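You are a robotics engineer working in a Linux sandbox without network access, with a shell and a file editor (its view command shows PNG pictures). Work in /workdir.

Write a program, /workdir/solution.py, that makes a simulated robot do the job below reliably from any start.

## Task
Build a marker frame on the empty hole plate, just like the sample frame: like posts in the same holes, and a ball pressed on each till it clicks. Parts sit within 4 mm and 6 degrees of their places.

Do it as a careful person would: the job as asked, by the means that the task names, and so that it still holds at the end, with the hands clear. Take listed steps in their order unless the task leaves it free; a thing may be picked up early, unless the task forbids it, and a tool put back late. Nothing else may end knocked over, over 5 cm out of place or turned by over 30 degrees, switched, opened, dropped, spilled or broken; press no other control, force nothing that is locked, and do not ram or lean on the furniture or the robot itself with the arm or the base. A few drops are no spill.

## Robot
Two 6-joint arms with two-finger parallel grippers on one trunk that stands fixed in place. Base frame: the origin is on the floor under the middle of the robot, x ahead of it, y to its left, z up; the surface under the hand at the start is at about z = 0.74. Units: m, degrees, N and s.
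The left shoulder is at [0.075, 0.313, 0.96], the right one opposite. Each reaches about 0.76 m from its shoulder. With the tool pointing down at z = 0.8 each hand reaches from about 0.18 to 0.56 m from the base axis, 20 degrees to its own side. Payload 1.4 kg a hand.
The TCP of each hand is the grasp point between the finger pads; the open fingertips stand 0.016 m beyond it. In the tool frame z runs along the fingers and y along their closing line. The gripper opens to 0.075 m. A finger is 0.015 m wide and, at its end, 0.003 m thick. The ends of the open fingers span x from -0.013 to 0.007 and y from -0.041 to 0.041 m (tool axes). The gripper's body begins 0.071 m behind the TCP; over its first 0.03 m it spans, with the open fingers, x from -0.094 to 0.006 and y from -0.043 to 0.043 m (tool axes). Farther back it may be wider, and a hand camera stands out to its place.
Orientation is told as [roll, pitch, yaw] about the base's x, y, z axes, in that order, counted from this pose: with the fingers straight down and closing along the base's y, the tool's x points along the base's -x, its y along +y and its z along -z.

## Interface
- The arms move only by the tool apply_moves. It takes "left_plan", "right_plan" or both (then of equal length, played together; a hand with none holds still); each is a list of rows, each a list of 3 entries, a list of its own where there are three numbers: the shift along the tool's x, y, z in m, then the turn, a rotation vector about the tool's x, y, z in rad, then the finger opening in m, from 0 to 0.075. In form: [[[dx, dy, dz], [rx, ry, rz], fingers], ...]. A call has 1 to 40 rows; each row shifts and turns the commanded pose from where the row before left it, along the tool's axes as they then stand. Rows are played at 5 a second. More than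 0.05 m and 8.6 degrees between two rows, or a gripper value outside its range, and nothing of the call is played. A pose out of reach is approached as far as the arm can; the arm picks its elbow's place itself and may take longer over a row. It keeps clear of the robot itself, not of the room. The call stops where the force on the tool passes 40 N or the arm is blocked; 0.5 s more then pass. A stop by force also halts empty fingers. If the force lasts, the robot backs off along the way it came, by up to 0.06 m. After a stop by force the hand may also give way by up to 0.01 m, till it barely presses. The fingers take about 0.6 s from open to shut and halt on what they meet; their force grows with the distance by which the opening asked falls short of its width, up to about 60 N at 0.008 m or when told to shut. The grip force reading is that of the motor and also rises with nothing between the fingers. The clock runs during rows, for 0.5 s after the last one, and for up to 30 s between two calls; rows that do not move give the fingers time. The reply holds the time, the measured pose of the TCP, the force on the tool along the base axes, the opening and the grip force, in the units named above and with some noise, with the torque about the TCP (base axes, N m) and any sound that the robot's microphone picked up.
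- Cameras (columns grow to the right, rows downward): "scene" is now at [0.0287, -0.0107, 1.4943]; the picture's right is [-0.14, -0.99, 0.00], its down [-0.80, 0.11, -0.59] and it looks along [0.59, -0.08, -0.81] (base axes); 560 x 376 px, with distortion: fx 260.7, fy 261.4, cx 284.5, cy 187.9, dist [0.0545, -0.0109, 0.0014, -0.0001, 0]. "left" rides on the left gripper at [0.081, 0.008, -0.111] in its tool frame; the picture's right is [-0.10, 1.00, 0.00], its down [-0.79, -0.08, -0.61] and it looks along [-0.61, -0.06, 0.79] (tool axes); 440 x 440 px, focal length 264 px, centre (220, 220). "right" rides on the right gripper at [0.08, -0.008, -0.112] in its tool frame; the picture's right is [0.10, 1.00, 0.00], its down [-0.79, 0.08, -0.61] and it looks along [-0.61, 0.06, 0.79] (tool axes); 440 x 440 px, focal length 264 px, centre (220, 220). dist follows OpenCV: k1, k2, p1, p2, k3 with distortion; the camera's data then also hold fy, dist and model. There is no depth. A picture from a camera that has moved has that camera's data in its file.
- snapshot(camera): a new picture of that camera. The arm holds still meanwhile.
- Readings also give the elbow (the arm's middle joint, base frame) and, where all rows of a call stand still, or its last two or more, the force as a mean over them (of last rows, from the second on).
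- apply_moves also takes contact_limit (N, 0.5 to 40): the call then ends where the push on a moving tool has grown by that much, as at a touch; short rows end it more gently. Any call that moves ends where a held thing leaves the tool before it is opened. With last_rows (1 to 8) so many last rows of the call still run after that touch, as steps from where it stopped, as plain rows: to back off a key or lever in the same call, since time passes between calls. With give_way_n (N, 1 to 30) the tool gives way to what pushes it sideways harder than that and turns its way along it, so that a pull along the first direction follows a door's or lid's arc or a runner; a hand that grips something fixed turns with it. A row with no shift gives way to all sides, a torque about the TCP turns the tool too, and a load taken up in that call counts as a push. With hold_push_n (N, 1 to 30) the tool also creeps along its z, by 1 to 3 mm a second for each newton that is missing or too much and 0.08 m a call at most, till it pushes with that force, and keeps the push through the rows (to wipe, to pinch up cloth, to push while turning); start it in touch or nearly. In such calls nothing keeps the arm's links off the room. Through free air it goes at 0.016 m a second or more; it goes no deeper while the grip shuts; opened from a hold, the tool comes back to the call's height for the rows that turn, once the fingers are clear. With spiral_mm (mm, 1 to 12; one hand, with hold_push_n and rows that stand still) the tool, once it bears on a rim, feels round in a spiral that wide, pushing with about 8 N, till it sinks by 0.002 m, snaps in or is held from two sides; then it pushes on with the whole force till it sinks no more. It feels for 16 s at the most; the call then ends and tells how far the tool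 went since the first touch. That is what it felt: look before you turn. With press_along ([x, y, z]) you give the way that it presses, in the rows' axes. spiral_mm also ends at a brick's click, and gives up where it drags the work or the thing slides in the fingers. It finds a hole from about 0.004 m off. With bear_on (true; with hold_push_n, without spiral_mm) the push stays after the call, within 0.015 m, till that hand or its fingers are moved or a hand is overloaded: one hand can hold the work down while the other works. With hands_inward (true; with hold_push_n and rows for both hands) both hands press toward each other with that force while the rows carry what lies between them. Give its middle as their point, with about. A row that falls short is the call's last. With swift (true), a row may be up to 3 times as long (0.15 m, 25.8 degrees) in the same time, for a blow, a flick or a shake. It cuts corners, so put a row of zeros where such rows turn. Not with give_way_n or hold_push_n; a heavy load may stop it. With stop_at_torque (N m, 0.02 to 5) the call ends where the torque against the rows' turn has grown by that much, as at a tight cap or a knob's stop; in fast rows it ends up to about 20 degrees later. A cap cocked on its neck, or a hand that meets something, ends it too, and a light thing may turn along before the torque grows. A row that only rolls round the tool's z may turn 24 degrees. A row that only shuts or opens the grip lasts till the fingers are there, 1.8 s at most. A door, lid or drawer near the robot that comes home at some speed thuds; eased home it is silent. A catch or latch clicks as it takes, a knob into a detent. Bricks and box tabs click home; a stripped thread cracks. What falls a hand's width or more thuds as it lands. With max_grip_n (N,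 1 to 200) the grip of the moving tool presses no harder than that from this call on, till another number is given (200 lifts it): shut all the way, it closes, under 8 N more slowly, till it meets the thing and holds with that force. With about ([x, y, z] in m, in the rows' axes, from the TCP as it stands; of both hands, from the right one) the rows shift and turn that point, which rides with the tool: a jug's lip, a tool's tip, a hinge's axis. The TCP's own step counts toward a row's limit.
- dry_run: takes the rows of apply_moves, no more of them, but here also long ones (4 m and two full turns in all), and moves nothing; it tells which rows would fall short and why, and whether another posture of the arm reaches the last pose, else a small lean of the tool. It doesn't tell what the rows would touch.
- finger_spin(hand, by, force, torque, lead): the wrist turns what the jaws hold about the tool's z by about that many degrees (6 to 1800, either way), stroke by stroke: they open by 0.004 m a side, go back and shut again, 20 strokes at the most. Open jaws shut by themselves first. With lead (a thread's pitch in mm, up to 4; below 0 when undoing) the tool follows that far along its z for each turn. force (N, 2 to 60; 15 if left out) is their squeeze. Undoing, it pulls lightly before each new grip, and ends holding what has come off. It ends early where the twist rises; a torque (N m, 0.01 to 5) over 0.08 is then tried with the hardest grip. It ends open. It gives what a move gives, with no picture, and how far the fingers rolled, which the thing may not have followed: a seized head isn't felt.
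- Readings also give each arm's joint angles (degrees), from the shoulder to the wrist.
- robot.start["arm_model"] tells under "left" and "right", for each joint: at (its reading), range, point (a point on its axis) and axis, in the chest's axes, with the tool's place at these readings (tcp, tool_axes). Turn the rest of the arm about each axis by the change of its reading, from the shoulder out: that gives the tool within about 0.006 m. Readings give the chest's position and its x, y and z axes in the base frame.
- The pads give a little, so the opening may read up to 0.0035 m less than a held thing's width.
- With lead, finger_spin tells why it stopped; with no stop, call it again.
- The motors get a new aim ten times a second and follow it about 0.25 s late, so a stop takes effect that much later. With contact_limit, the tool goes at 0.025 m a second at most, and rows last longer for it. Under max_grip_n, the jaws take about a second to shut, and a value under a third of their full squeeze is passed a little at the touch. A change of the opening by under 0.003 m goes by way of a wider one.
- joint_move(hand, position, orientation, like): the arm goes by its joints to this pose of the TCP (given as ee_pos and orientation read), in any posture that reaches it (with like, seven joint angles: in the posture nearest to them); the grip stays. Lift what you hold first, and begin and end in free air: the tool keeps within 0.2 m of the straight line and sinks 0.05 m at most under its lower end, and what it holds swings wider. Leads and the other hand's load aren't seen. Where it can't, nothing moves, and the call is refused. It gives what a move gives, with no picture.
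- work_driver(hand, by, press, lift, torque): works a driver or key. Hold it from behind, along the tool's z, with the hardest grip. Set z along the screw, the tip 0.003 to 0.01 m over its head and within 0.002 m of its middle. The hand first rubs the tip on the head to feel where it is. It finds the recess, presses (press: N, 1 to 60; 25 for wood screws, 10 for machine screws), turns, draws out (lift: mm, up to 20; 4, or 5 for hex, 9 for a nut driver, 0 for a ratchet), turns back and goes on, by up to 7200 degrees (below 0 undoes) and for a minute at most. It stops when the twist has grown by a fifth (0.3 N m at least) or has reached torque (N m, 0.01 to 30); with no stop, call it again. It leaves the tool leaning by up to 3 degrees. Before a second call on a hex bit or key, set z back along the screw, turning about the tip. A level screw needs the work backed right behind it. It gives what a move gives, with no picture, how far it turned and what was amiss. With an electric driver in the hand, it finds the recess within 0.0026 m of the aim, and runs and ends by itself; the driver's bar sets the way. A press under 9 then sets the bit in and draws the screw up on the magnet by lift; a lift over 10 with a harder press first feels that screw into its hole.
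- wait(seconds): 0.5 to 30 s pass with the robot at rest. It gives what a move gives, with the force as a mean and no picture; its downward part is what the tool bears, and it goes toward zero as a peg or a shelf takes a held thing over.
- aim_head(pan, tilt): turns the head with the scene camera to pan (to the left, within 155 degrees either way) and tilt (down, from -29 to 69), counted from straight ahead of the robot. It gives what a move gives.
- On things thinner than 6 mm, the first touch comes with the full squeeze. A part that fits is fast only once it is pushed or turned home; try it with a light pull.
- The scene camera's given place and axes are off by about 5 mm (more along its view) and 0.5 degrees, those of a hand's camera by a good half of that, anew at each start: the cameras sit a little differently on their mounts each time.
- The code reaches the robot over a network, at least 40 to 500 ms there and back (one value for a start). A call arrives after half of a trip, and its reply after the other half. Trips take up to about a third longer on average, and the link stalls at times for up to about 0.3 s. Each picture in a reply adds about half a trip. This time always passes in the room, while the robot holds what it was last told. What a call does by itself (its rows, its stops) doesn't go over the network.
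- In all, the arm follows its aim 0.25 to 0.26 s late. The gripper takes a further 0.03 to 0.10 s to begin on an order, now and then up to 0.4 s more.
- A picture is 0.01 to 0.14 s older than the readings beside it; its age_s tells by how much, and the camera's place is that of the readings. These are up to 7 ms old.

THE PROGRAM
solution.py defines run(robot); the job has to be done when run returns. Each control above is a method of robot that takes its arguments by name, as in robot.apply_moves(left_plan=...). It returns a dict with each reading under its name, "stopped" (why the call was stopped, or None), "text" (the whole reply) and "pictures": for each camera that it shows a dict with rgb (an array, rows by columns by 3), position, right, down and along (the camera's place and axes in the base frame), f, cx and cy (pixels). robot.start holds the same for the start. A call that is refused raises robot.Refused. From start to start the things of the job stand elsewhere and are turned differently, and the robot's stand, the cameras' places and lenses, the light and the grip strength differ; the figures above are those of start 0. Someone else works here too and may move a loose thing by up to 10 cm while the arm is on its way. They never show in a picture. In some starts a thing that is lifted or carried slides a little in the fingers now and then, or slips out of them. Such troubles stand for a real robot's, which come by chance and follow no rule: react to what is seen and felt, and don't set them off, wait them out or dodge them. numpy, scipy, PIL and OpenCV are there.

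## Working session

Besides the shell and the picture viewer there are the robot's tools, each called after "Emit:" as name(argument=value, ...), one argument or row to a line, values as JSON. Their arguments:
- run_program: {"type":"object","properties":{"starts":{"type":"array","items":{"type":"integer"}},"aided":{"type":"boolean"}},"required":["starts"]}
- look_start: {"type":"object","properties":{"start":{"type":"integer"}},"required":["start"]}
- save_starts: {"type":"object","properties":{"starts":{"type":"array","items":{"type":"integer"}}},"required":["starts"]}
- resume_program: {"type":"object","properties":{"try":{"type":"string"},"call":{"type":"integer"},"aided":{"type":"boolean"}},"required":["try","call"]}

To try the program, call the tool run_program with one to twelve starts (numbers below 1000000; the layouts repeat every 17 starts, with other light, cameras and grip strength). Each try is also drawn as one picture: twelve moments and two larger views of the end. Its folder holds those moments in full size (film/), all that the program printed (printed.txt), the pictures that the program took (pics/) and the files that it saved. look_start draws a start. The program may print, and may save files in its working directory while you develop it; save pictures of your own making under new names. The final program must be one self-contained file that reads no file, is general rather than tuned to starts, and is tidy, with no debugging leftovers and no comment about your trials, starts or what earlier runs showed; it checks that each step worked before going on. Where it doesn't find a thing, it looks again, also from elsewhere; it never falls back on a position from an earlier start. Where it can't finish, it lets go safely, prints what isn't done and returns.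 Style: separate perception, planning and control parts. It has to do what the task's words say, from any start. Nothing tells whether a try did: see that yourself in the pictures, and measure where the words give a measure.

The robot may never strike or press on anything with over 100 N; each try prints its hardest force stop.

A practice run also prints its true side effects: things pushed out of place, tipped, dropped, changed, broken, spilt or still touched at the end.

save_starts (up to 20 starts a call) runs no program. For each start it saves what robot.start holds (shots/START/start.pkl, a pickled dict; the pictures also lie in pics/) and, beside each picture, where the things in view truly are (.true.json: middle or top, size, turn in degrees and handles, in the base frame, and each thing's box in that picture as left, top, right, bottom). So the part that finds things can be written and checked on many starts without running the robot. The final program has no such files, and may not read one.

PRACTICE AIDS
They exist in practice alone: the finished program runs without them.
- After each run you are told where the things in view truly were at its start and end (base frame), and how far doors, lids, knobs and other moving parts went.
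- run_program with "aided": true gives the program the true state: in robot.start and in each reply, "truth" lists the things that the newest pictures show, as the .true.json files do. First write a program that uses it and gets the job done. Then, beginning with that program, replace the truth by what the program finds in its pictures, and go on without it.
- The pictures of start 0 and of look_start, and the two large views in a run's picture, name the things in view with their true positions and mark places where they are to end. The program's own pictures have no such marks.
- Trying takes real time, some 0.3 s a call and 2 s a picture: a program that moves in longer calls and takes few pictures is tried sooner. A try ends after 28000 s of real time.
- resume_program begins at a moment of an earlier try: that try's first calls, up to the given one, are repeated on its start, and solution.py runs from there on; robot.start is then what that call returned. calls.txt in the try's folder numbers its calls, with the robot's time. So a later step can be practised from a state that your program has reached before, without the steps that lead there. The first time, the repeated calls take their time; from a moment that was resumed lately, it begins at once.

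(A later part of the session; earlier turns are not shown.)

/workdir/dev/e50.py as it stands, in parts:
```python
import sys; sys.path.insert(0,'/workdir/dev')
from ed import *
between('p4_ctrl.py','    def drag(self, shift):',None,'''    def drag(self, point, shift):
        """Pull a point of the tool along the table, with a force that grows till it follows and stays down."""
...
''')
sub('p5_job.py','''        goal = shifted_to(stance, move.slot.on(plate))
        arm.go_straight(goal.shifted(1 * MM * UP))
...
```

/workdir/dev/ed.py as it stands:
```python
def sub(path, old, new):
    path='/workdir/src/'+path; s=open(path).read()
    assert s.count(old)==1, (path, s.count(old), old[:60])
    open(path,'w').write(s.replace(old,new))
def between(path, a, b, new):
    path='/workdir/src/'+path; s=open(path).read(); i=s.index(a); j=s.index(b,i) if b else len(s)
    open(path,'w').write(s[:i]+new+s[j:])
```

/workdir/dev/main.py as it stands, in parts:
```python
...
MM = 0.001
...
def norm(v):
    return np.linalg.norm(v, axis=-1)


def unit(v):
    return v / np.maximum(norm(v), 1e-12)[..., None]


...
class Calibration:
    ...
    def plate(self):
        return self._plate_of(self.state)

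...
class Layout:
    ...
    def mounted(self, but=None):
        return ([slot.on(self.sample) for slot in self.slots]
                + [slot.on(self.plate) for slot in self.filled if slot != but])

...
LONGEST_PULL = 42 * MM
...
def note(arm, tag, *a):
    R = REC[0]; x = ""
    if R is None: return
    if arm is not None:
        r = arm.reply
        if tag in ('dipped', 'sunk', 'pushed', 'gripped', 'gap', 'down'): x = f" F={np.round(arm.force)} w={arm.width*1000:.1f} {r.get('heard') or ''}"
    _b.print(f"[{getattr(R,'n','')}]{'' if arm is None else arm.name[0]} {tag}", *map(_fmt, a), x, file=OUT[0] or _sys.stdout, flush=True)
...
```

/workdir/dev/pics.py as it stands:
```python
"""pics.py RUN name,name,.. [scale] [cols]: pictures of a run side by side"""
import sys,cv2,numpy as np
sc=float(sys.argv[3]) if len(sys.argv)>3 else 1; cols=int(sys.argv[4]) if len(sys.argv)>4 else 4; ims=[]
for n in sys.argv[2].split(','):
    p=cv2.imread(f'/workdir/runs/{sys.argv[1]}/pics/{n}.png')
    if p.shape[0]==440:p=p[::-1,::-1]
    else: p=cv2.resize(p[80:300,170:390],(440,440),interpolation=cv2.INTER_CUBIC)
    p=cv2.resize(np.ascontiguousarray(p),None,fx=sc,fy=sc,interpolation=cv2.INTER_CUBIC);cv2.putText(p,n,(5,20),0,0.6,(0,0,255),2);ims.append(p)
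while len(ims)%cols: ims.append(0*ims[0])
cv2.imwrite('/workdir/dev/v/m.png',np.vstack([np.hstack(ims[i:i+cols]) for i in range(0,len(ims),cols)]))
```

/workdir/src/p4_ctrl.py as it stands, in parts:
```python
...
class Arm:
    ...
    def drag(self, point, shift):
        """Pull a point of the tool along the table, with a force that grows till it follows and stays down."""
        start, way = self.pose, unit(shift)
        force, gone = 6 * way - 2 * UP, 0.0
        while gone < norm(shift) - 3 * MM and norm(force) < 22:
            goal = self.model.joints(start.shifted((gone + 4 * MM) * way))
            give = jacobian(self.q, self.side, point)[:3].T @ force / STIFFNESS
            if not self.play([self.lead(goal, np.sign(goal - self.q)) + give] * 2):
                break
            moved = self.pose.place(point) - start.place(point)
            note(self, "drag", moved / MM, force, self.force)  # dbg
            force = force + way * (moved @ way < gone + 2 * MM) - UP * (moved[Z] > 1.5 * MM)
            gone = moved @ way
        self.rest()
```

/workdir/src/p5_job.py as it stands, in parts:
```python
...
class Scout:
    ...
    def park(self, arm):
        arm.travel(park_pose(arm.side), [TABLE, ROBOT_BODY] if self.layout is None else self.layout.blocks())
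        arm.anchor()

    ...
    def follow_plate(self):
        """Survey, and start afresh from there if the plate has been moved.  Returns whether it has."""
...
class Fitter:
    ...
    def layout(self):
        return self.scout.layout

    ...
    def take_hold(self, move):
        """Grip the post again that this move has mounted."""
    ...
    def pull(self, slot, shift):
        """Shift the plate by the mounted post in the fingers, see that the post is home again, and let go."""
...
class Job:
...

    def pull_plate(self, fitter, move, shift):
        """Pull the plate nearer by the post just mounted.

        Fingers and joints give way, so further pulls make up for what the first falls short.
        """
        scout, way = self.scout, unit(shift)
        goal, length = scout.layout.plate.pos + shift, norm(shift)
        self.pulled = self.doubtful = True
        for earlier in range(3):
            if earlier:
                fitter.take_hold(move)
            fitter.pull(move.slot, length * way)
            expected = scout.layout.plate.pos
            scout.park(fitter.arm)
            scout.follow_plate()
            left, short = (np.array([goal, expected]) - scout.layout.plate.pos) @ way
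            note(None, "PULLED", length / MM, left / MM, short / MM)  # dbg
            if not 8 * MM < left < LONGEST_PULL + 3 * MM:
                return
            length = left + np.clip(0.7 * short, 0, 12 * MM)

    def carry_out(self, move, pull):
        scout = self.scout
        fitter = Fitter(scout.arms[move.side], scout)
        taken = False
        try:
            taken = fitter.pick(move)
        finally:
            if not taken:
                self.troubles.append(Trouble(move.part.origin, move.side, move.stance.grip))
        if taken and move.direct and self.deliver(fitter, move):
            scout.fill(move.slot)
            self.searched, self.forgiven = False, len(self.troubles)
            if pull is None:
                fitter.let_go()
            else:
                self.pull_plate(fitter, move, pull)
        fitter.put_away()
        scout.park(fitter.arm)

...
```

Emit:
run_program(
  starts=[1126,1143,1160,1177],
  aided=true,
)

```text
start 1126: the program ran to its end; ended at 246 s after 139 calls; force stops 0; side effects: none; picture: runs/045_start1126/film.png
truly, at the start (base frame, m): hole plate middle [0.658, 0.059, 0.75], turned 95.0 degrees; short post middle [0.578, 0.273, 0.765], turned 83.0 degrees; short post middle [0.539, 0.285, 0.765], turned 159.0 degrees; medium post middle [0.425, 0.261, 0.779], turned -77.0 degrees; medium post middle [0.464, 0.314, 0.779], turned -77.0 degrees; long post middle [0.483, 0.232, 0.788], turned -77.0 degrees; long post middle [0.474, 0.273, 0.788], turned -77.0 degrees; marker ball middle [0.459, -0.132, 0.768], turned 74.0 degrees; marker ball middle [0.583, -0.235, 0.756], turned -31.0 degrees; marker ball middle [0.465, -0.004, 0.756], turned 177.0 degrees;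 marker ball middle [0.686, -0.18, 0.756], turned 92.0 degrees; marker ball middle [0.482, -0.224, 0.756], turned -28.0 degrees; marker ball middle [0.512, -0.267, 0.756], turned 97.0 degrees; post holder middle [0.449, 0.267, 0.75], turned -77.0 degrees
truly, at the end (base frame, m): hole plate middle [0.617, 0.063, 0.75], turned 86.0 degrees; short post middle [0.578, 0.273, 0.765], turned 83.0 degrees; short post middle [0.539, 0.285, 0.765], turned 159.0 degrees; medium post middle [0.612, 0.043, 0.779], turned -101.0 degrees; medium post middle [0.464, 0.314, 0.779], turned -77.0 degrees; long post middle [0.483, 0.232, 0.788], turned -77.0 degrees; long post middle [0.474, 0.273, 0.788], turned -77.0 degrees; marker ball middle [0.459, -0.132, 0.768], turned 74.0 degrees; marker ball middle [0.583, -0.235, 0.756], turned -31.0 degrees; marker ball middle [0.465, -0.004, 0.756], turned 177.0 degrees; marker ball middle [0.686, -0.18, 0.756], turned 92.0 degrees; marker ball middle [0.482, -0.224, 0.756], turned -28.0 degrees; marker ball middle [0.512, -0.267, 0.756], turned 97.0 degrees; post holder middle [0.45, 0.267, 0.75], turned -77.0 degrees; ball holder middle [0.503, -0.122, 0.748], turned -85.0 degrees
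filled ['medium post at B2']

start 1143: the program ran to its end; ended at 277 s after 148 calls; force stops 0; side effects: none; picture: runs/045_start1143/film.png
truly, at the start (base frame, m): hole plate middle [0.658, 0.059, 0.75], turned 95.0 degrees; short post middle [0.578, 0.273, 0.765], turned 83.0 degrees; short post middle [0.539, 0.285, 0.765], turned 159.0 degrees; medium post middle [0.425, 0.261, 0.779], turned -77.0 degrees; medium post middle [0.464, 0.314, 0.779], turned -77.0 degrees; long post middle [0.483, 0.232, 0.788], turned -77.0 degrees; long post middle [0.474, 0.273, 0.788], turned -77.0 degrees; marker ball middle [0.459, -0.132, 0.768], turned 74.0 degrees; marker ball middle [0.583, -0.235, 0.756], turned -31.0 degrees; marker ball middle [0.465, -0.004, 0.756], turned 177.0 degrees; marker ball middle [0.686, -0.18, 0.756], turned 92.0 degrees; marker ball middle [0.482, -0.224, 0.756], turned -28.0 degrees; marker ball middle [0.512, -0.267, 0.756], turned 97.0 degrees; post holder middle [0.449, 0.267, 0.75], turned -77.0 degrees
truly, at the end (base frame, m): hole plate middle [0.615, 0.063, 0.75], turned 86.0 degrees; short post middle [0.578, 0.273, 0.765], turned 83.0 degrees; short post middle [0.539, 0.285, 0.765], turned 159.0 degrees; medium post middle [0.61, 0.042, 0.779], turned -98.0 degrees; medium post middle [0.464, 0.314, 0.779], turned -77.0 degrees; long post middle [0.483, 0.232, 0.788], turned -77.0 degrees; long post middle [0.474, 0.273, 0.788], turned -77.0 degrees; marker ball middle [0.459, -0.132, 0.768], turned 74.0 degrees; marker ball middle [0.583, -0.235, 0.756], turned -31.0 degrees; marker ball middle [0.465, -0.004, 0.756], turned 177.0 degrees; marker ball middle [0.686, -0.18, 0.756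], turned 92.0 degrees; marker ball middle [0.482, -0.224, 0.756], turned -28.0 degrees; marker ball middle [0.512, -0.267, 0.756], turned 97.0 degrees; post holder middle [0.449, 0.267, 0.75], turned -77.0 degrees; ball holder middle [0.503, -0.122, 0.748], turned -85.0 degrees
filled ['medium post at B2']

start 1160: the program ran to its end; ended at 271 s after 164 calls; force stops 0; side effects: none; picture: runs/045_start1160/film.png
truly, at the start (base frame, m): hole plate middle [0.658, 0.059, 0.75], turned 95.0 degrees; short post middle [0.578, 0.273, 0.765], turned 83.0 degrees; short post middle [0.539, 0.285, 0.765], turned 159.0 degrees; medium post middle [0.425, 0.261, 0.779], turned -77.0 degrees; medium post middle [0.464, 0.314, 0.779], turned -77.0 degrees; long post middle [0.483, 0.232, 0.788], turned -77.0 degrees; long post middle [0.474, 0.273, 0.788], turned -77.0 degrees; marker ball middle [0.459, -0.132, 0.768], turned 74.0 degrees; marker ball middle [0.583, -0.235, 0.756], turned -31.0 degrees; marker ball middle [0.465, -0.004, 0.756], turned 177.0 degrees; marker ball middle [0.686, -0.18, 0.756], turned 92.0 degrees; marker ball middle [0.482, -0.224, 0.756], turned -28.0 degrees; marker ball middle [0.512, -0.267, 0.756], turned 97.0 degrees; post holder middle [0.449, 0.267, 0.75], turned -77.0 degrees; ball holder middle [0.503, -0.122, 0.748], turned -85.0 degrees
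truly, at the end (base frame, m): hole plate middle [0.617, 0.072, 0.75], turned 87.0 degrees; short post middle [0.578, 0.273, 0.765], turned 83.0 degrees; short post middle [0.539, 0.285, 0.765], turned 159.0 degrees; medium post middle [0.612, 0.052, 0.779], turned -96.0 degrees; medium post middle [0.464, 0.313, 0.779], turned -77.0 degrees; long post middle [0.483, 0.232, 0.788], turned -77.0 degrees; long post middle [0.474, 0.273, 0.788], turned -77.0 degrees; marker ball middle [0.459, -0.132, 0.768], turned 74.0 degrees; marker ball middle [0.583, -0.235, 0.756], turned -31.0 degrees; marker ball middle [0.465, -0.004, 0.756], turned 177.0 degrees; marker ball middle [0.686, -0.18, 0.756], turned 92.0 degrees; marker ball middle [0.482, -0.224, 0.756], turned -28.0 degrees; marker ball middle [0.512, -0.267, 0.756], turned 97.0 degrees; post holder middle [0.449, 0.267, 0.75], turned -77.0 degrees; ball holder middle [0.503, -0.122, 0.748], turned -85.0 degrees
filled ['medium post at B2']

start 1177: the program ran to its end; ended at 277 s after 156 calls; force stops 0; side effects: none; picture: runs/045_start1177/film.png
truly, at the start (base frame, m): hole plate middle [0.658, 0.059, 0.75], turned 95.0 degrees; short post middle [0.577, 0.273, 0.765], turned 83.0 degrees; short post middle [0.539, 0.286, 0.765], turned 159.0 degrees; medium post middle [0.425, 0.262, 0.779], turned -77.0 degrees; medium post middle [0.464, 0.314, 0.779], turned -77.0 degrees; long post middle [0.483, 0.232, 0.788], turned -77.0 degrees; long post middle [0.474, 0.273, 0.788], turned -77.0 degrees; marker ball middle [0.459, -0.132, 0.768], turned 74.0 degrees; marker ball middle [0.583, -0.235, 0.756], turned -31.0 degrees; marker ball middle [0.465, -0.004, 0.756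], turned 177.0 degrees; marker ball middle [0.686, -0.18, 0.756], turned 92.0 degrees; marker ball middle [0.482, -0.224, 0.756], turned -28.0 degrees; marker ball middle [0.512, -0.267, 0.756], turned 97.0 degrees; post holder middle [0.449, 0.267, 0.75], turned -77.0 degrees
truly, at the end (base frame, m): hole plate middle [0.619, 0.064, 0.75], turned 87.0 degrees; short post middle [0.577, 0.273, 0.765], turned 83.0 degrees; short post middle [0.539, 0.286, 0.765], turned 159.0 degrees; medium post middle [0.613, 0.043, 0.779], turned -96.0 degrees; medium post middle [0.464, 0.314, 0.779], turned -77.0 degrees; long post middle [0.483, 0.232, 0.788], turned -77.0 degrees; long post middle [0.474, 0.273, 0.788], turned -77.0 degrees; marker ball middle [0.459, -0.132, 0.768], turned 74.0 degrees; marker ball middle [0.583, -0.235, 0.756], turned -31.0 degrees; marker ball middle [0.465, -0.004, 0.756], turned 177.0 degrees; marker ball middle [0.686, -0.18, 0.756], turned 92.0 degrees; marker ball middle [0.482, -0.224, 0.756], turned -28.0 degrees; marker ball middle [0.512, -0.267, 0.756], turned 97.0 degrees; post holder middle [0.45, 0.267, 0.75], turned -77.0 degrees; ball holder middle [0.503, -0.121, 0.748], turned -85.0 degrees
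filled ['medium post at B2']
```

```bash
cd /workdir && for r in runs/045_*; do echo == $r; awk '/drag/{f=1} f' $r/notes.txt | grep -E "drag|PULL|pushed|TRUTH|truth|offset" | cut -c1-130; done
```

```text
== runs/045_start1126
[78]l drag [-4.2  -3.36 -1.28] [-6.  0. -2.] [10.3 -2.8  0.4] 
[79]l drag [-6.55 -2.98 -1.4 ] [-6.  0. -2.] [12.6 -2.5 -1.1] 
[80]l drag [-6.01 -2.05 -1.24] [-6.  0. -2.] [11.4 -2.3  0. ] 
[81]l drag [-8.46 -3.29 -1.6 ] [-7.  0. -2.] [12.3 -2.9  0. ] 
[82]l drag [-11.52  -1.56  -1.32] [-7.  0. -2.] [10.8 -2.7 -1.3] 
[83]l drag [-12.53  -2.44  -0.91] [-7.  0. -2.] [12.5 -3.   0.1] 
[84]l drag [-16.1   -1.39  -1.51] [-8.  0. -2.] [11.9 -2.1 -0.7] 
[85]l drag [-18.51  -2.46  -1.12] [-8.  0. -2.] [10.6 -0.9 -0.1] 
[86]l drag [-19.91  -2.28  -1.01] [-8.  0. -2.] [13.  -1.4  0.3] 
[87]l drag [-23.79  -1.54  -1.83] [-9.  0. -2.] [12.8 -1.6 -0.1] 
[88]l drag [-27.76  -1.82  -1.4 ] [-9.  0. -2.] [13.5 -1.2 -0.6] 
[89]l drag [-31.03  -1.91  -1.75] [-9.  0. -2.] [12.5 -1.1 -0.2] 
[90]l drag [-37.12  -1.03  -1.59] [-9.  0. -2.] [12.2 -1.6 -0.3] 
[91]l drag [-41.54  -0.92  -1.37] [-9.  0. -2.] [11.3 -0.7 -0.1] 
[94]l pushed 4 [ 4.93  3.75 -4.23]  F=[1. 1. 6.] w=11.4 
[96]       truth [('hole p', [0.627, 0.062, 0.75], 0), ('medium', [0.621, 0.041, 0.779], 2)] thought [0.6215, 0.0417, 0.7817] 
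[102] PULLED 42.00 11.88 11.88 
[107]l drag [-4.45 -3.96 -1.14] [-6.  0. -2.] [ 9.5 -1.7  0.1] 
[108]l drag [-8.41 -1.36 -1.34] [-6.  0. -2.] [12.6 -4.8 -0.1] 
[109]l drag [-9.23 -2.83 -0.98] [-6.  0. -2.] [10.6 -1.   0.3] 
[110]l drag [-11.49  -1.02  -1.62] [-7.  0. -2.] [10.8 -3.3 -0.3] 
[111]l drag [-16.44  -2.07  -1.17] [-7.  0. -2.] [12.  -2.1  0.7] 
[112]l drag [-17.93  -2.01  -0.85] [-7.  0. -2.] [10.7 -2.3  0. ] 
[115]l pushed 4 [ 5.72  2.17 -3.39]  F=[ 1. -1.  6.] w=11.3 
[117]       truth [('hole p', [0.617, 0.063, 0.75], 0), ('medium', [0.61, 0.043, 0.78], 5)] thought [0.61, 0.0436, 0.7825] 
[123] PULLED 20.19 3.15 12.25 
== runs/045_start1143
[85]l drag [-4.83 -4.34 -1.33] [-6.  0. -2.] [10.1 -1.5  0. ] 
[86]l drag [-4.88 -2.7  -1.31] [-6.  0. -2.] [10.3 -2.9 -0.7] 
[87]l drag [-7.35 -4.18 -0.76] [-7.  0. -2.] [10.  -1.5 -2.9] 
[88]l drag [-13.97  -1.24  -0.94] [-7.  0. -2.] [13.2 -3.7 -0.1] 
[89]l drag [-16.88  -2.6   -0.52] [-7.  0. -2.] [11.2 -1.9 -0.6] 
[90]l drag [-21.    -0.49  -0.5 ] [-7.  0. -2.] [13.  -3.5 -0.3] 
[91]l drag [-21.47  -1.98  -0.16] [-7.  0. -2.] [10.9 -0.2 -1.4] 
[92]l drag [-23.17  -1.19  -0.11] [-8.  0. -2.] [ 9.7 -0.1 -0.6] 
[93]l drag [-32.88  -2.46  -0.41] [-9.  0. -2.] [12.6  0.6  1.1] 
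[94]l drag [-38.08  -1.84  -0.18] [-9.  0. -2.] [12.9 -0.8  1. ] 
[95]l drag [-41.01  -0.47  -0.13] [-9.  0. -2.] [12.7 -1.7  0.6] 
[98]l pushed 4 [ 4.46  3.28 -2.64]  F=[ 0. -0.  6.] w=11.3 
[100]       truth [('hole p', [0.629, 0.062, 0.75], 0), ('medium', [0.622, 0.042, 0.781], 5)] thought [0.6237, 0.045, 0.7839] 
[106] PULLED 42.00 12.64 12.64 
[111]l drag [-4.02 -2.91 -1.19] [-6.  0. -2.] [10.2 -1.2  0.3] 
[112]l drag [-8.18 -2.36 -1.34] [-6.  0. -2.] [12.  -2.  -0.4] 
[113]l drag [-11.92  -1.64  -0.76] [-6.  0. -2.] [11.2 -2.7  0.4] 
[114]l drag [-14.5   -1.43   0.08] [-6.  0. -2.] [11.4 -3.   0.4] 
[115]l drag [-14.5   -1.88   0.11] [-6.  0. -2.] [10.1 -1.1  0.1] 
[116]l drag [-17.61  -0.65   0.55] [-7.  0. -2.] [ 8.6 -0.7 -1.6] 
[117]l drag [-17.78  -1.53   0.56] [-7.  0. -2.] [10.1 -0.8 -0.8] 
[118]l drag [-21.22  -0.68   1.27] [-8.  0. -2.] [ 8.4 -1.4 -1.2] 
[121]l pushed 4 [ 4.48  3.51 -4.19]  F=[-1.  1. 12.] w=11.5 
[123]       truth [('hole p', [0.615, 0.063, 0.75], 0), ('medium', [0.608, 0.043, 0.779], 3)] thought [0.6107, 0.047, 0.7815] 
[129] PULLED 21.49 -9.18 0.00 
== runs/045_start1160
[106]l drag [-4.02 -1.4  -1.27] [-5.8   1.55 -2.  ] [ 9.8 -3.4  1.1] 
[107]l drag [-3.02  1.8  -1.48] [-5.8   1.55 -2.  ] [10.2 -4.9  0.4] 
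[108]l drag [-7.94 -0.99 -1.78] [-6.76  1.81 -2.  ] [11.8 -4.2 -0.4] 
[109]l drag [-7.35  0.48 -1.37] [-6.76  1.81 -2.  ] [11.2 -3.5 -0.7] 
[110]l drag [-8.82  1.6  -1.17] [-7.73  2.07 -2.  ] [10.7 -3.6 -2. ] 
[111]l drag [-14.83   0.58  -2.2 ] [-8.69  2.33 -2.  ] [13.1 -3.8 -0.7] 
[112]l drag [-19.44   4.34  -2.11] [-8.69  2.33 -2.  ] [11.7 -5.3 -0.1] 
[113]l drag [-24.57   4.04  -2.2 ] [-8.69  2.33 -2.  ] [11.9 -3.9  0.7] 
[114]l drag [-28.3    6.54  -2.12] [-8.69  2.33 -2.  ] [12.  -4.9  0.3] 
[115]l drag [-33.96   6.62  -2.09] [-8.69  2.33 -2.  ] [12.7 -3.3  0. ] 
[116]l drag [-37.78   9.36  -2.05] [-8.69  2.33 -2.  ] [11.5 -4.4 -0.6] 
[117]l drag [-42.66   9.19  -1.88] [-8.69  2.33 -2.  ] [12.  -3.  -0.4] 
[120]l pushed 4 [ 0.2  -1.68 -4.28]  F=[ 2. -1.  6.] w=11.5 
[122]       truth [('hole p', [0.624, 0.07, 0.75], 0), ('medium', [0.619, 0.049, 0.779], 1)] thought [0.6161, 0.0493, 0.7818] 
[128] PULLED 42.00 8.77 8.77 
[133]l drag [-4.62 -2.95 -1.67] [-5.8   1.55 -2.  ] [ 9.  -3.2 -0.8] 
[134]l drag [-6.04  2.33 -1.78] [-5.8   1.55 -2.  ] [ 9.7 -5.1 -0.4] 
[135]l drag [-10.57  -0.47  -0.98] [-5.8   1.55 -2.  ] [11.7 -4.7  1. ] 
[136]l drag [-10.45   3.34  -0.7 ] [-5.8   1.55 -2.  ] [ 9.7 -5.4 -0.4] 
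[137]l drag [-12.48  -0.25  -0.37] [-6.76  1.81 -2.  ] [ 9.8 -2.8 -0.5] 
[140]l pushed 4 [ 4.08 -2.61 -4.14]  F=[1. 0. 7.] w=11.6 
[142]       truth [('hole p', [0.617, 0.072, 0.75], 0), ('medium', [0.611, 0.052, 0.779], 2)] thought [0.6095, 0.0517, 0.7815] 
[148] PULLED 14.90 1.18 8.86 
== runs/045_start1177
[93]l drag [-4.29 -3.4  -3.16] [-6.  0. -2.] [11.1 -1.7 -0.2] 
[94]l drag [-4.24 -1.81 -3.38] [-6.  0. -2.] [11.2 -3.5 -0.8] 
[95]l drag [-6.27 -3.45 -3.59] [-7.  0. -2.] [12.  -1.8 -0.6] 
[96]l drag [-8.88 -1.18 -3.31] [-7.  0. -2.] [11.8 -3.2 -1.1] 
[97]l drag [-14.91  -1.98  -2.72] [-7.  0. -2.] [11.3 -2.8 -1.8] 
[98]l drag [-17.1   -1.96  -2.32] [-7.  0. -2.] [11.9 -2.3 -1. ] 
[99]l drag [-21.73  -1.07  -2.15] [-7.  0. -2.] [11.3 -2.3 -0.2] 
[100]l drag [-23.22  -1.18  -1.76] [-7.  0. -2.] [11.8 -1.6 -0.9] 
[101]l drag [-27.55  -0.85  -1.9 ] [-8.  0. -2.] [11.1 -1.1 -0.3] 
[102]l drag [-30.51  -1.1   -1.4 ] [-8.  0. -2.] [12.7 -1.1 -0.4] 
[103]l drag [-32.39  -0.85  -1.28] [-8.  0. -2.] [12.4 -0.7 -0.7] 
[104]l drag [-39.26  -0.36  -1.81] [-9.  0. -2.] [11.4 -1.7  0. ] 
[107]l pushed 4 [ 8.43  4.26 -4.83]  F=[-0.  0.  4.] w=11.6 
[109]       truth [('hole p', [0.628, 0.063, 0.75], 0), ('medium', [0.624, 0.042, 0.779], 0)] thought [0.6266, 0.0466, 0.7809] 
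[115] PULLED 42.00 11.03 11.03 
[120]l drag [-4.48 -2.72 -0.85] [-6.  0. -2.] [ 9.8 -1.6  0.3] 
[121]l drag [-9.   -2.29 -0.86] [-6.  0. -2.] [11.4 -1.8  0.3] 
[122]l drag [-11.99  -1.81  -0.48] [-6.  0. -2.] [11.7 -2.2 -0.7] 
[123]l drag [-14.61  -0.79   0.14] [-6.  0. -2.] [12.  -3.2  1. ] 
[124]l drag [-14.77  -1.46   0.7 ] [-6.  0. -2.] [11.3 -1.8  0.1] 
[125]l drag [-16.09  -1.45   0.84] [-7.  0. -2.] [ 9.7 -0.6 -0.4] 
[128]l pushed 4 [ 5.81  1.94 -3.07]  F=[ 1. -0.  5.] w=11.6 
[131]l pushed 9 [ 6.75  1.97 -1.04]  F=[-2.  3.  3.] w=11.6 
[134]       truth [('hole p', [0.619, 0.064, 0.75], 0), ('medium', [0.612, 0.043, 0.779], 2)] thought [0.6129, 0.0473, 0.782] 
[140] PULLED 18.76 0.03 7.10 
```

```bash
cd /workdir && cat > dev/e51.py <<'E'
import sys; sys.path.insert(0,'/workdir/dev')
from ed import *
sub('p4_ctrl.py','while gone < norm(shift) - 3 * MM and','while gone < norm(shift) and')
between('p5_job.py','    def pull_plate(self','    def carry_out(self','''    def pull_plate(self, fitter, move, shift):
        """Pull the plate nearer by the post just mounted.  Fingers and joints give way, so it may take more pulls."""
        scout, way = self.scout, unit(shift)
        goal, left = scout.layout.plate.pos + shift, norm(shift)
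        self.pulled = self.doubtful = True
        for earlier in range(3):
            if earlier:
                fitter.take_hold(move)
            fitter.pull(move.slot, left * way)
            scout.park(fitter.arm)
            scout.follow_plate()
            left = (goal - scout.layout.plate.pos) @ way
            note(None, "PULLED", left / MM)  # dbg
            if not 13 * MM < left < LONGEST_PULL + 3 * MM:
                return

''')
E
python3 dev/e51.py && bash dev/build.sh; for s in 1118 1119; do ls runs/044_start$s/pics | grep png | sed 's/.png//;s/_left/l/;s/_right/r/;s/_scene/S\n/' | tr '\n' ' ' | sed 's/S  /S\n/g' | awk '{print NF": "$0}' | cut -c1-330; echo; done
```

```text
3: 000l 000r 000S
1: 010S
1: 011S
1: 012S
6: 015l 017l 019l 024r 027r 030S
7: 033l 036l 038l 041l 044l 046l 050S
7: 053r 055r 058r 061r 064r 066r 070S
1: 071S
10: 074l 076l 081l 083l 085l 087l 089l 092l 096l 104S
9: 107l 109l 111l 116l 118l 121l 123l 128l 136S
59: 138l 141l 145l 148l 153l 158l 164l 169l 174l 180l 185l 192l 194l 197l 199l 204l 210l 215l 220l 226l 231l 236l 243l 245l 248l 250l 256l 262l 267l 272l 277l 283l 288l 293l 295l 298l 301l 306l 311l 315l 317l 319l 323l 325l 329l 331l 333l 336l 338l 343l 349l 354l 359l 364l 370l 375l 381l 383l 391S
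1: 404S
5: 406l 408l 412r 415r 418S
9: 420l 422l 424l 428l 430l 433l 436l 440l 447S
9: 449l 451l 453l 457l 459l 462l 465l 469l 476S
8: 478l 480l 484l 486l 488l 490l 494l 502S
2: 504l 507S
4: 509l 511l 515l 522S
13: 524r 527r 529r 535r 538r 544r 546r 549r 553r 555r 557r 561r 568S
8: 570r 572r 574r 578r 580r 582r 584r 593S
8: 595r 597r 599r 603r 605r 610r 612r 622S
7: 624l 626l 630l 632l 634l 636l 645S
10: 647r 649r 651r 655r 657r 660r 662r 664r 666r 675S
10: 677l 679l 681l 685l 687l 690l 693l 696l 698l 707S
8: 709r 711r 715r 720r 722r 724r 726r 735S
4: 737l 739l 743r 745r 

3: 000l 000r 000S
1: 009S
1: 010S
1: 011S
5: 014l 016l 021r 024r 027S
7: 030l 032l 035l 037l 040l 042l 046S
7: 049r 051r 054r 056r 059r 062r 066S
1: 067S
10: 070l 072l 074l 079l 082l 087l 093l 095l 100l 108S
8: 111r 113r 118r 120r 123r 125r 130r 138S
9: 140l 143l 145l 149l 152l 157l 159l 163l 171S
12: 173r 176r 181r 186r 189r 195r 197r 203r 205r 207r 211r 219S
34: 221r 223r 228r 230r 235r 237r 239r 242r 245r 247r 252r 254r 256r 259r 262r 264r 266r 269r 271r 276r 278r 280r 284r 286r 289r 292r 294r 296r 299r 301r 307r 309r 311r 318S
2: 320r 328S
5: 330l 332l 337r 339r 342S
2: 344r 347S
11: 349r 351r 353r 357r 360r 365r 367r 369r 371r 375r 382S
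5: 385l 387l 389l 393l 402S
9: 404r 406r 408r 412r 414r 417r 419r 423r 431S
9: 433r 435r 437r 441r 443r 448r 451r 453r 463S
13: 465r 467r 469r 473r 475r 479r 481r 483r 486r 488r 492r 494r 502S
9: 504r 506r 510r 512r 516r 521r 523r 525r 534S
10: 536r 538r 541r 545r 547r 550r 553r 555r 557r 566S
10: 568r 570r 573r 575r 578r 583r 585r 588r 590r 599S
9: 601r 603r 608r 610r 614r 616r 618r 620r 628S
4: 630l 632l 636r 638r 
```

```bash
cd /workdir && python3 dev/pics.py 044_start1118 145_left,153_left,185_left,192_left,194_left,243_left,293_left,315_left,319_left,329_left,383_left,404_scene 0.85 4; cp dev/v/m.png dev/v/m1118.png; python3 dev/pics.py 044_start1119 228_right,235_right,239_right,242_right,245_right,254_right,256_right,266_right,280_right,292_right,311_right,328_scene 0.85 4; cp dev/v/m.png dev/v/m1119.png
```

```text
(no output)
```

View /workdir/dev/v/m1118.png

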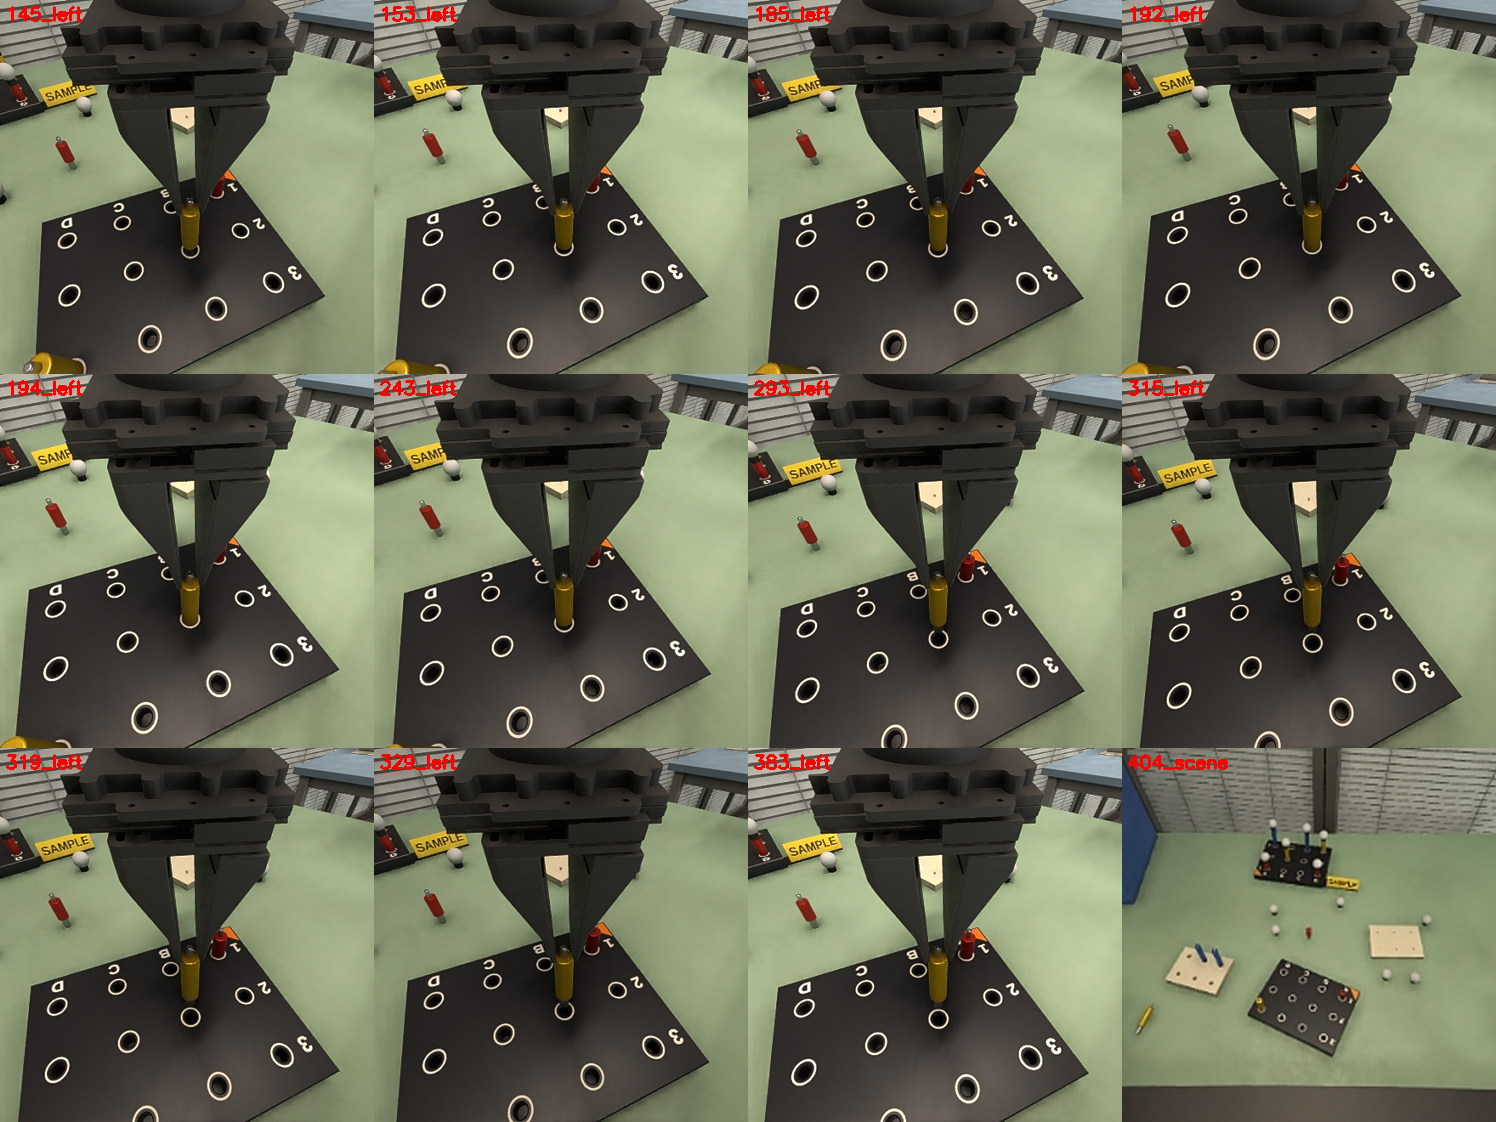

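View /workdir/dev/v/m1119.png

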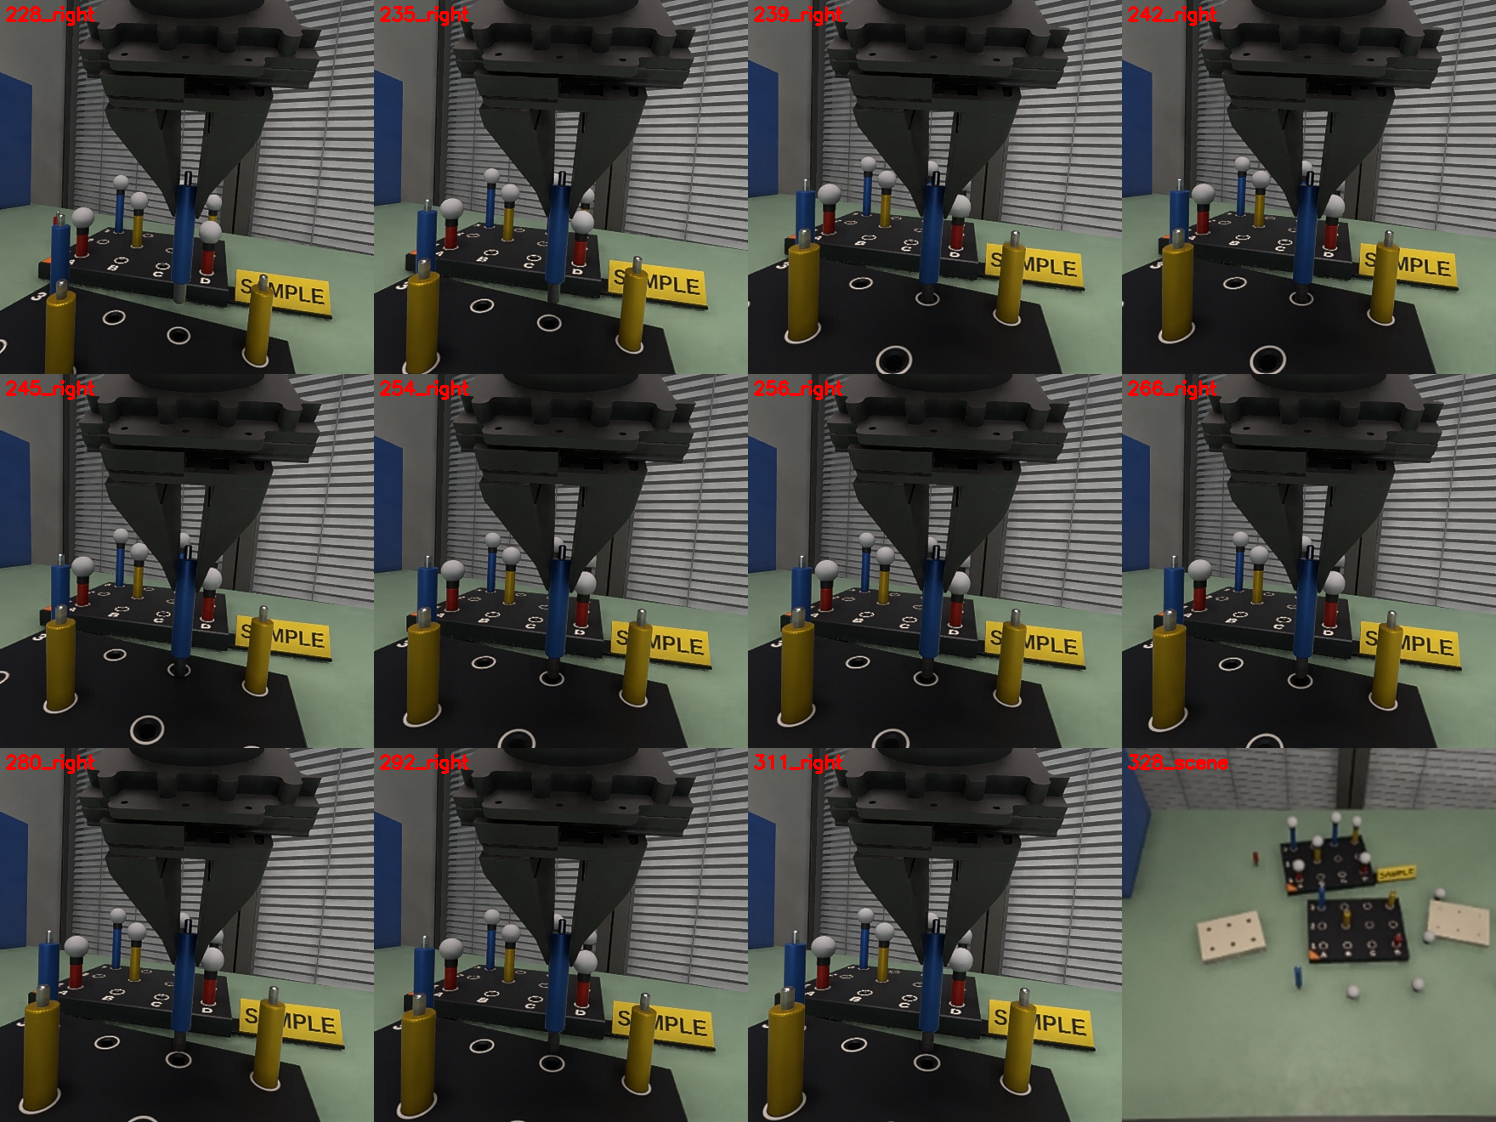

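```bash
cd /workdir && cp dev/stub_main.py solution.py; grep -n "def note_truth" -A22 dev/dbg.py; grep -n "def measure_held" -A28 src/p5_job.py
```

```text
22:def note_truth(arm, slot):
23-    T = getattr(REC[0], 'truth', None)
24-    if not T: return
25-    p = arm.held.moved(arm.pose).middle
26-    note(None, "      truth", [(t['name'][:6], t['centre'], t['tilt']) for t in T if t['name'] == 'hole plate' or (t['name'].endswith(('post', 'ball')) and norm(np.array(t['centre'][:2]) - p[:2]) < 0.02)], "thought", np.round(p, 4).tolist())
331:    def measure_held(self, tip_height=None):
332-        """Refit the held part in the last picture, keeping its tip's depth unless its height is given.
333-
334-        Returns whether the part showed.
335-        """
336-        arm = self.arm
337-        view, guess = arm.view(), arm.held.moved(arm.pose)
338-        if not arm.holds(arm.held):
339-            raise Setback(f"the {guess.kind.name} has slipped out")
340-        part = refit_held(view, guess)
341-        if part is None:
342-            return False
343-        ray = unit(part.tip - view.eye)
344-        tip = view.eye + ray * dot(guess.tip - view.eye, ray)
345-        if tip_height is not None:
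346-            tip = view.toward_height(tip, tip_height, 0.22)
347-        held = replace(guess, origin=guess.origin + tip - guess.tip).moved(arm.pose.inverse())
348-        note(arm, "held", (held.origin - arm.held.origin) / MM, "size cue z", (part.tip - tip)[Z] / MM, "view", angle_between(ray, -UP) / DEG)  # dbg
349-        arm.held = held
350-        return True
351-
352-    def held_in_sight(self, slot):
353-        """Whether no part of the frames stands between the camera and the held part."""
354-        arm = self.arm
355-        line = arm.pose.place(np.linspace(arm.held.middle, arm.camera.pos, 40))
356-        return all(Block.around(part).gaps(line).min() > 3 * MM for part in self.layout.mounted(slot.base))
357-
358-    def sight_slot(self, slot, lowered=False):
359-        """Look at the slot and the held part; returns the part as it would sit there."""
```

Emit:
run_program(
  starts=[1118,1119,1126,1194],
  aided=true,
)

```text
start 1118: the program ran to its end; ended at 697 s after 377 calls; force stops 0; side effects: none; picture: runs/046_start1118/film.png
truly, at the start (base frame, m): hole plate middle [0.353, 0.034, 0.75], turned 65.0 degrees; short post middle [0.539, 0.029, 0.765], turned -29.0 degrees; short post middle [0.534, 0.266, 0.765], turned 140.0 degrees; medium post middle [0.411, 0.291, 0.779], turned -107.0 degrees; medium post middle [0.471, 0.317, 0.779], turned -107.0 degrees; long post middle [0.447, 0.236, 0.788], turned -107.0 degrees; long post middle [0.459, 0.276, 0.788], turned -107.0 degrees; marker ball middle [0.586, -0.276, 0.756], turned -117.0 degrees; marker ball middle [0.619, 0.125, 0.756], turned 119.0 degrees; marker ball middle [0.551, 0.115, 0.756], turned 166.0 degrees; marker ball middle [0.418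, -0.22, 0.756], turned 65.0 degrees; marker ball middle [0.646, -0.054, 0.756], turned 1.0 degrees; post holder middle [0.435, 0.284, 0.75], turned -107.0 degrees; ball holder middle [0.525, -0.19, 0.748], turned -90.0 degrees
truly, at the end (base frame, m): hole plate middle [0.353, 0.034, 0.75], turned 65.0 degrees; short post middle [0.428, 0.086, 0.77], turned -30.0 degrees; short post middle [0.365, -0.05, 0.77], turned 86.0 degrees; medium post middle [0.338, 0.128, 0.779], turned -131.0 degrees; medium post middle [0.341, 0.016, 0.779], turned 170.0 degrees; long post middle [0.274, -0.008, 0.788], turned 110.0 degrees; long post middle [0.317, 0.082, 0.788], turned -146.0 degrees; marker ball middle [0.338, 0.128, 0.82], turned -63.0 degrees; marker ball middle [0.341, 0.016, 0.82], turned 82.0 degrees; marker ball middle [0.317, 0.083, 0.838], turned 23.0 degrees; marker ball middle [0.428, 0.086, 0.802], turned 161.0 degrees; marker ball middle [0.275, -0.007, 0.838], turned 106.0 degrees; marker ball middle [0.365, -0.05, 0.802], turned 13.0 degrees; post holder middle [0.435, 0.284, 0.75], turned -107.0 degrees; ball holder middle [0.525, -0.19, 0.748], turned -90.0 degrees
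[377] !! The frame is complete.

start 1119: the program ran to its end; ended at 860 s after 439 calls; force stops 0; side effects: none; picture: runs/046_start1119/film.png
truly, at the start (base frame, m): hole plate middle [0.553, -0.088, 0.75], turned -89.0 degrees; short post middle [0.748, 0.136, 0.765], turned 39.0 degrees; short post middle [0.376, 0.035, 0.765], turned 125.0 degrees; medium post middle [0.513, 0.169, 0.779], turned -74.0 degrees; medium post middle [0.55, 0.223, 0.779], turned -74.0 degrees; long post middle [0.573, 0.142, 0.788], turned -74.0 degrees; long post middle [0.561, 0.183, 0.788], turned -74.0 degrees; marker ball middle [0.403, -0.073, 0.756], turned -21.0 degrees; marker ball middle [0.422, -0.374, 0.756], turned -91.0 degrees; marker ball middle [0.644, -0.28, 0.756], turned 44.0 degrees; marker ball middle [0.418, -0.2, 0.756], turned 81.0 degrees; marker ball middle [0.528, -0.238, 0.756], turned -170.0 degrees; ball holder middle [0.572, -0.31, 0.748], turned -104.0 degrees; post holder middle [0.537, 0.176, 0.75], turned -74.0 degrees
truly, at the end (base frame, m): hole plate middle [0.553, -0.088, 0.75], turned -89.0 degrees; short post middle [0.505, -0.019, 0.77], turned 27.0 degrees; short post middle [0.509, -0.168, 0.77], turned 89.0 degrees; medium post middle [0.609, -0.166, 0.779], turned -110.0 degrees; medium post middle [0.557, -0.067, 0.779], turned -86.0 degrees; long post middle [0.608, -0.116, 0.788], turned -103.0 degrees; long post middle [0.605, -0.016, 0.788], turned -86.0 degrees; marker ball middle [0.557, -0.067, 0.82], turned -27.0 degrees; marker ball middle [0.605, -0.016, 0.838], turned -47.0 degrees; marker ball middle [0.505, -0.019, 0.802], turned -67.0 degrees; marker ball middle [0.608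, -0.116, 0.838], turned 97.0 degrees; marker ball middle [0.609, -0.166, 0.82], turned 76.0 degrees; marker ball middle [0.51, -0.168, 0.802], turned -160.0 degrees; ball holder middle [0.572, -0.31, 0.748], turned -104.0 degrees; post holder middle [0.537, 0.176, 0.75], turned -74.0 degrees
[204] !! the left arm was stopped: stopped in row 29 (left hand): the held thing left the tool; the commanded pose is now the measured one
[271] !! the ball has moved
[439] !! The frame is complete.

start 1126: the program ran to its end; ended at 991 s after 553 calls; force stops 0; side effects: none; picture: runs/046_start1126/film.png
truly, at the start (base frame, m): hole plate middle [0.658, 0.059, 0.75], turned 95.0 degrees; short post middle [0.578, 0.273, 0.765], turned 83.0 degrees; short post middle [0.539, 0.285, 0.765], turned 159.0 degrees; medium post middle [0.425, 0.261, 0.779], turned -77.0 degrees; medium post middle [0.464, 0.314, 0.779], turned -77.0 degrees; long post middle [0.483, 0.232, 0.788], turned -77.0 degrees; long post middle [0.474, 0.273, 0.788], turned -77.0 degrees; marker ball middle [0.459, -0.132, 0.768], turned 74.0 degrees; marker ball middle [0.583, -0.235, 0.756], turned -31.0 degrees; marker ball middle [0.465, -0.004, 0.756], turned 177.0 degrees; marker ball middle [0.686, -0.18, 0.756], turned 92.0 degrees; marker ball middle [0.482, -0.224, 0.756], turned -28.0 degrees; marker ball middle [0.512, -0.267, 0.756], turned 97.0 degrees; post holder middle [0.449, 0.267, 0.75], turned -77.0 degrees
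truly, at the end (base frame, m): hole plate middle [0.625, 0.062, 0.75], turned 88.0 degrees; short post middle [0.668, -0.01, 0.77], turned -7.0 degrees; short post middle [0.673, 0.14, 0.77], turned 148.0 degrees; medium post middle [0.62, 0.042, 0.779], turned -95.0 degrees; medium post middle [0.573, 0.143, 0.779], turned -24.0 degrees; long post middle [0.572, 0.093, 0.788], turned -96.0 degrees; long post middle [0.569, -0.007, 0.788], turned -78.0 degrees; marker ball middle [0.668, -0.01, 0.802], turned 91.0 degrees; marker ball middle [0.569, -0.007, 0.838], turned -9.0 degrees; marker ball middle [0.62, 0.042, 0.82], turned -170.0 degrees; marker ball middle [0.572, 0.093, 0.838], turned 115.0 degrees; marker ball middle [0.673, 0.14, 0.802], turned 14.0 degrees; marker ball middle [0.573, 0.143, 0.82], turned 114.0 degrees; post holder middle [0.449, 0.267, 0.75], turned -77.0 degrees; ball holder middle [0.503, -0.122, 0.748], turned -85.0 degrees
[291] !! the ball is not where it was
[301] !! the ball is not where it was
[311] !! the ball is not where it was
[348] !! the ball is not where it was
[358] !! the ball is not where it was
[492] !! the left arm was stopped: stopped in row 10 (left hand): the held thing left the tool; the commanded pose is now the measured one
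[553] !! The frame is complete.

start 1194: the program ran to its end; ended at 967 s after 532 calls; force stops 0; side effects: none; picture: runs/046_start1194/film.png
truly, at the start (base frame, m): hole plate middle [0.658, 0.059, 0.75], turned 95.0 degrees; short post middle [0.577, 0.273, 0.765], turned 83.0 degrees; short post middle [0.539, 0.286, 0.765], turned 159.0 degrees; medium post middle [0.425, 0.262, 0.779], turned -77.0 degrees; medium post middle [0.464, 0.314, 0.779], turned -77.0 degrees; long post middle [0.483, 0.232, 0.788], turned -77.0 degrees; long post middle [0.474, 0.273, 0.788], turned -77.0 degrees; marker ball middle [0.459, -0.132, 0.768], turned 74.0 degrees; marker ball middle [0.583, -0.235, 0.756], turned -31.0 degrees; marker ball middle [0.465, -0.004, 0.756], turned 177.0 degrees; marker ball middle [0.686, -0.18, 0.756], turned 92.0 degrees; marker ball middle [0.482, -0.224, 0.756], turned -28.0 degrees; marker ball middle [0.512, -0.267, 0.756], turned 97.0 degrees; post holder middle [0.449, 0.267, 0.75], turned -77.0 degrees; ball holder middle [0.503, -0.121, 0.748], turned -85.0 degrees
truly, at the end (base frame, m): hole plate middle [0.624, 0.061, 0.75], turned 88.0 degrees; short post middle [0.667, -0.012, 0.77], turned -11.0 degrees; short post middle [0.673, 0.138, 0.77], turned 148.0 degrees; medium post middle [0.619, 0.04, 0.779], turned -100.0 degrees; medium post middle [0.573, 0.142, 0.779], turned -28.0 degrees; long post middle [0.571, 0.092, 0.788], turned -95.0 degrees; long post middle [0.567, -0.008, 0.788], turned -77.0 degrees; marker ball middle [0.62, 0.04, 0.82], turned 96.0 degrees; marker ball middle [0.667, -0.012, 0.802], turned -13.0 degrees; marker ball middle [0.574, 0.142, 0.82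], turned 179.0 degrees; marker ball middle [0.571, 0.092, 0.838], turned 117.0 degrees; marker ball middle [0.674, 0.138, 0.802], turned 2.0 degrees; marker ball middle [0.567, -0.008, 0.838], turned 121.0 degrees; post holder middle [0.449, 0.267, 0.75], turned -77.0 degrees; ball holder middle [0.503, -0.121, 0.748], turned -85.0 degrees
[532] !! The frame is complete.
```

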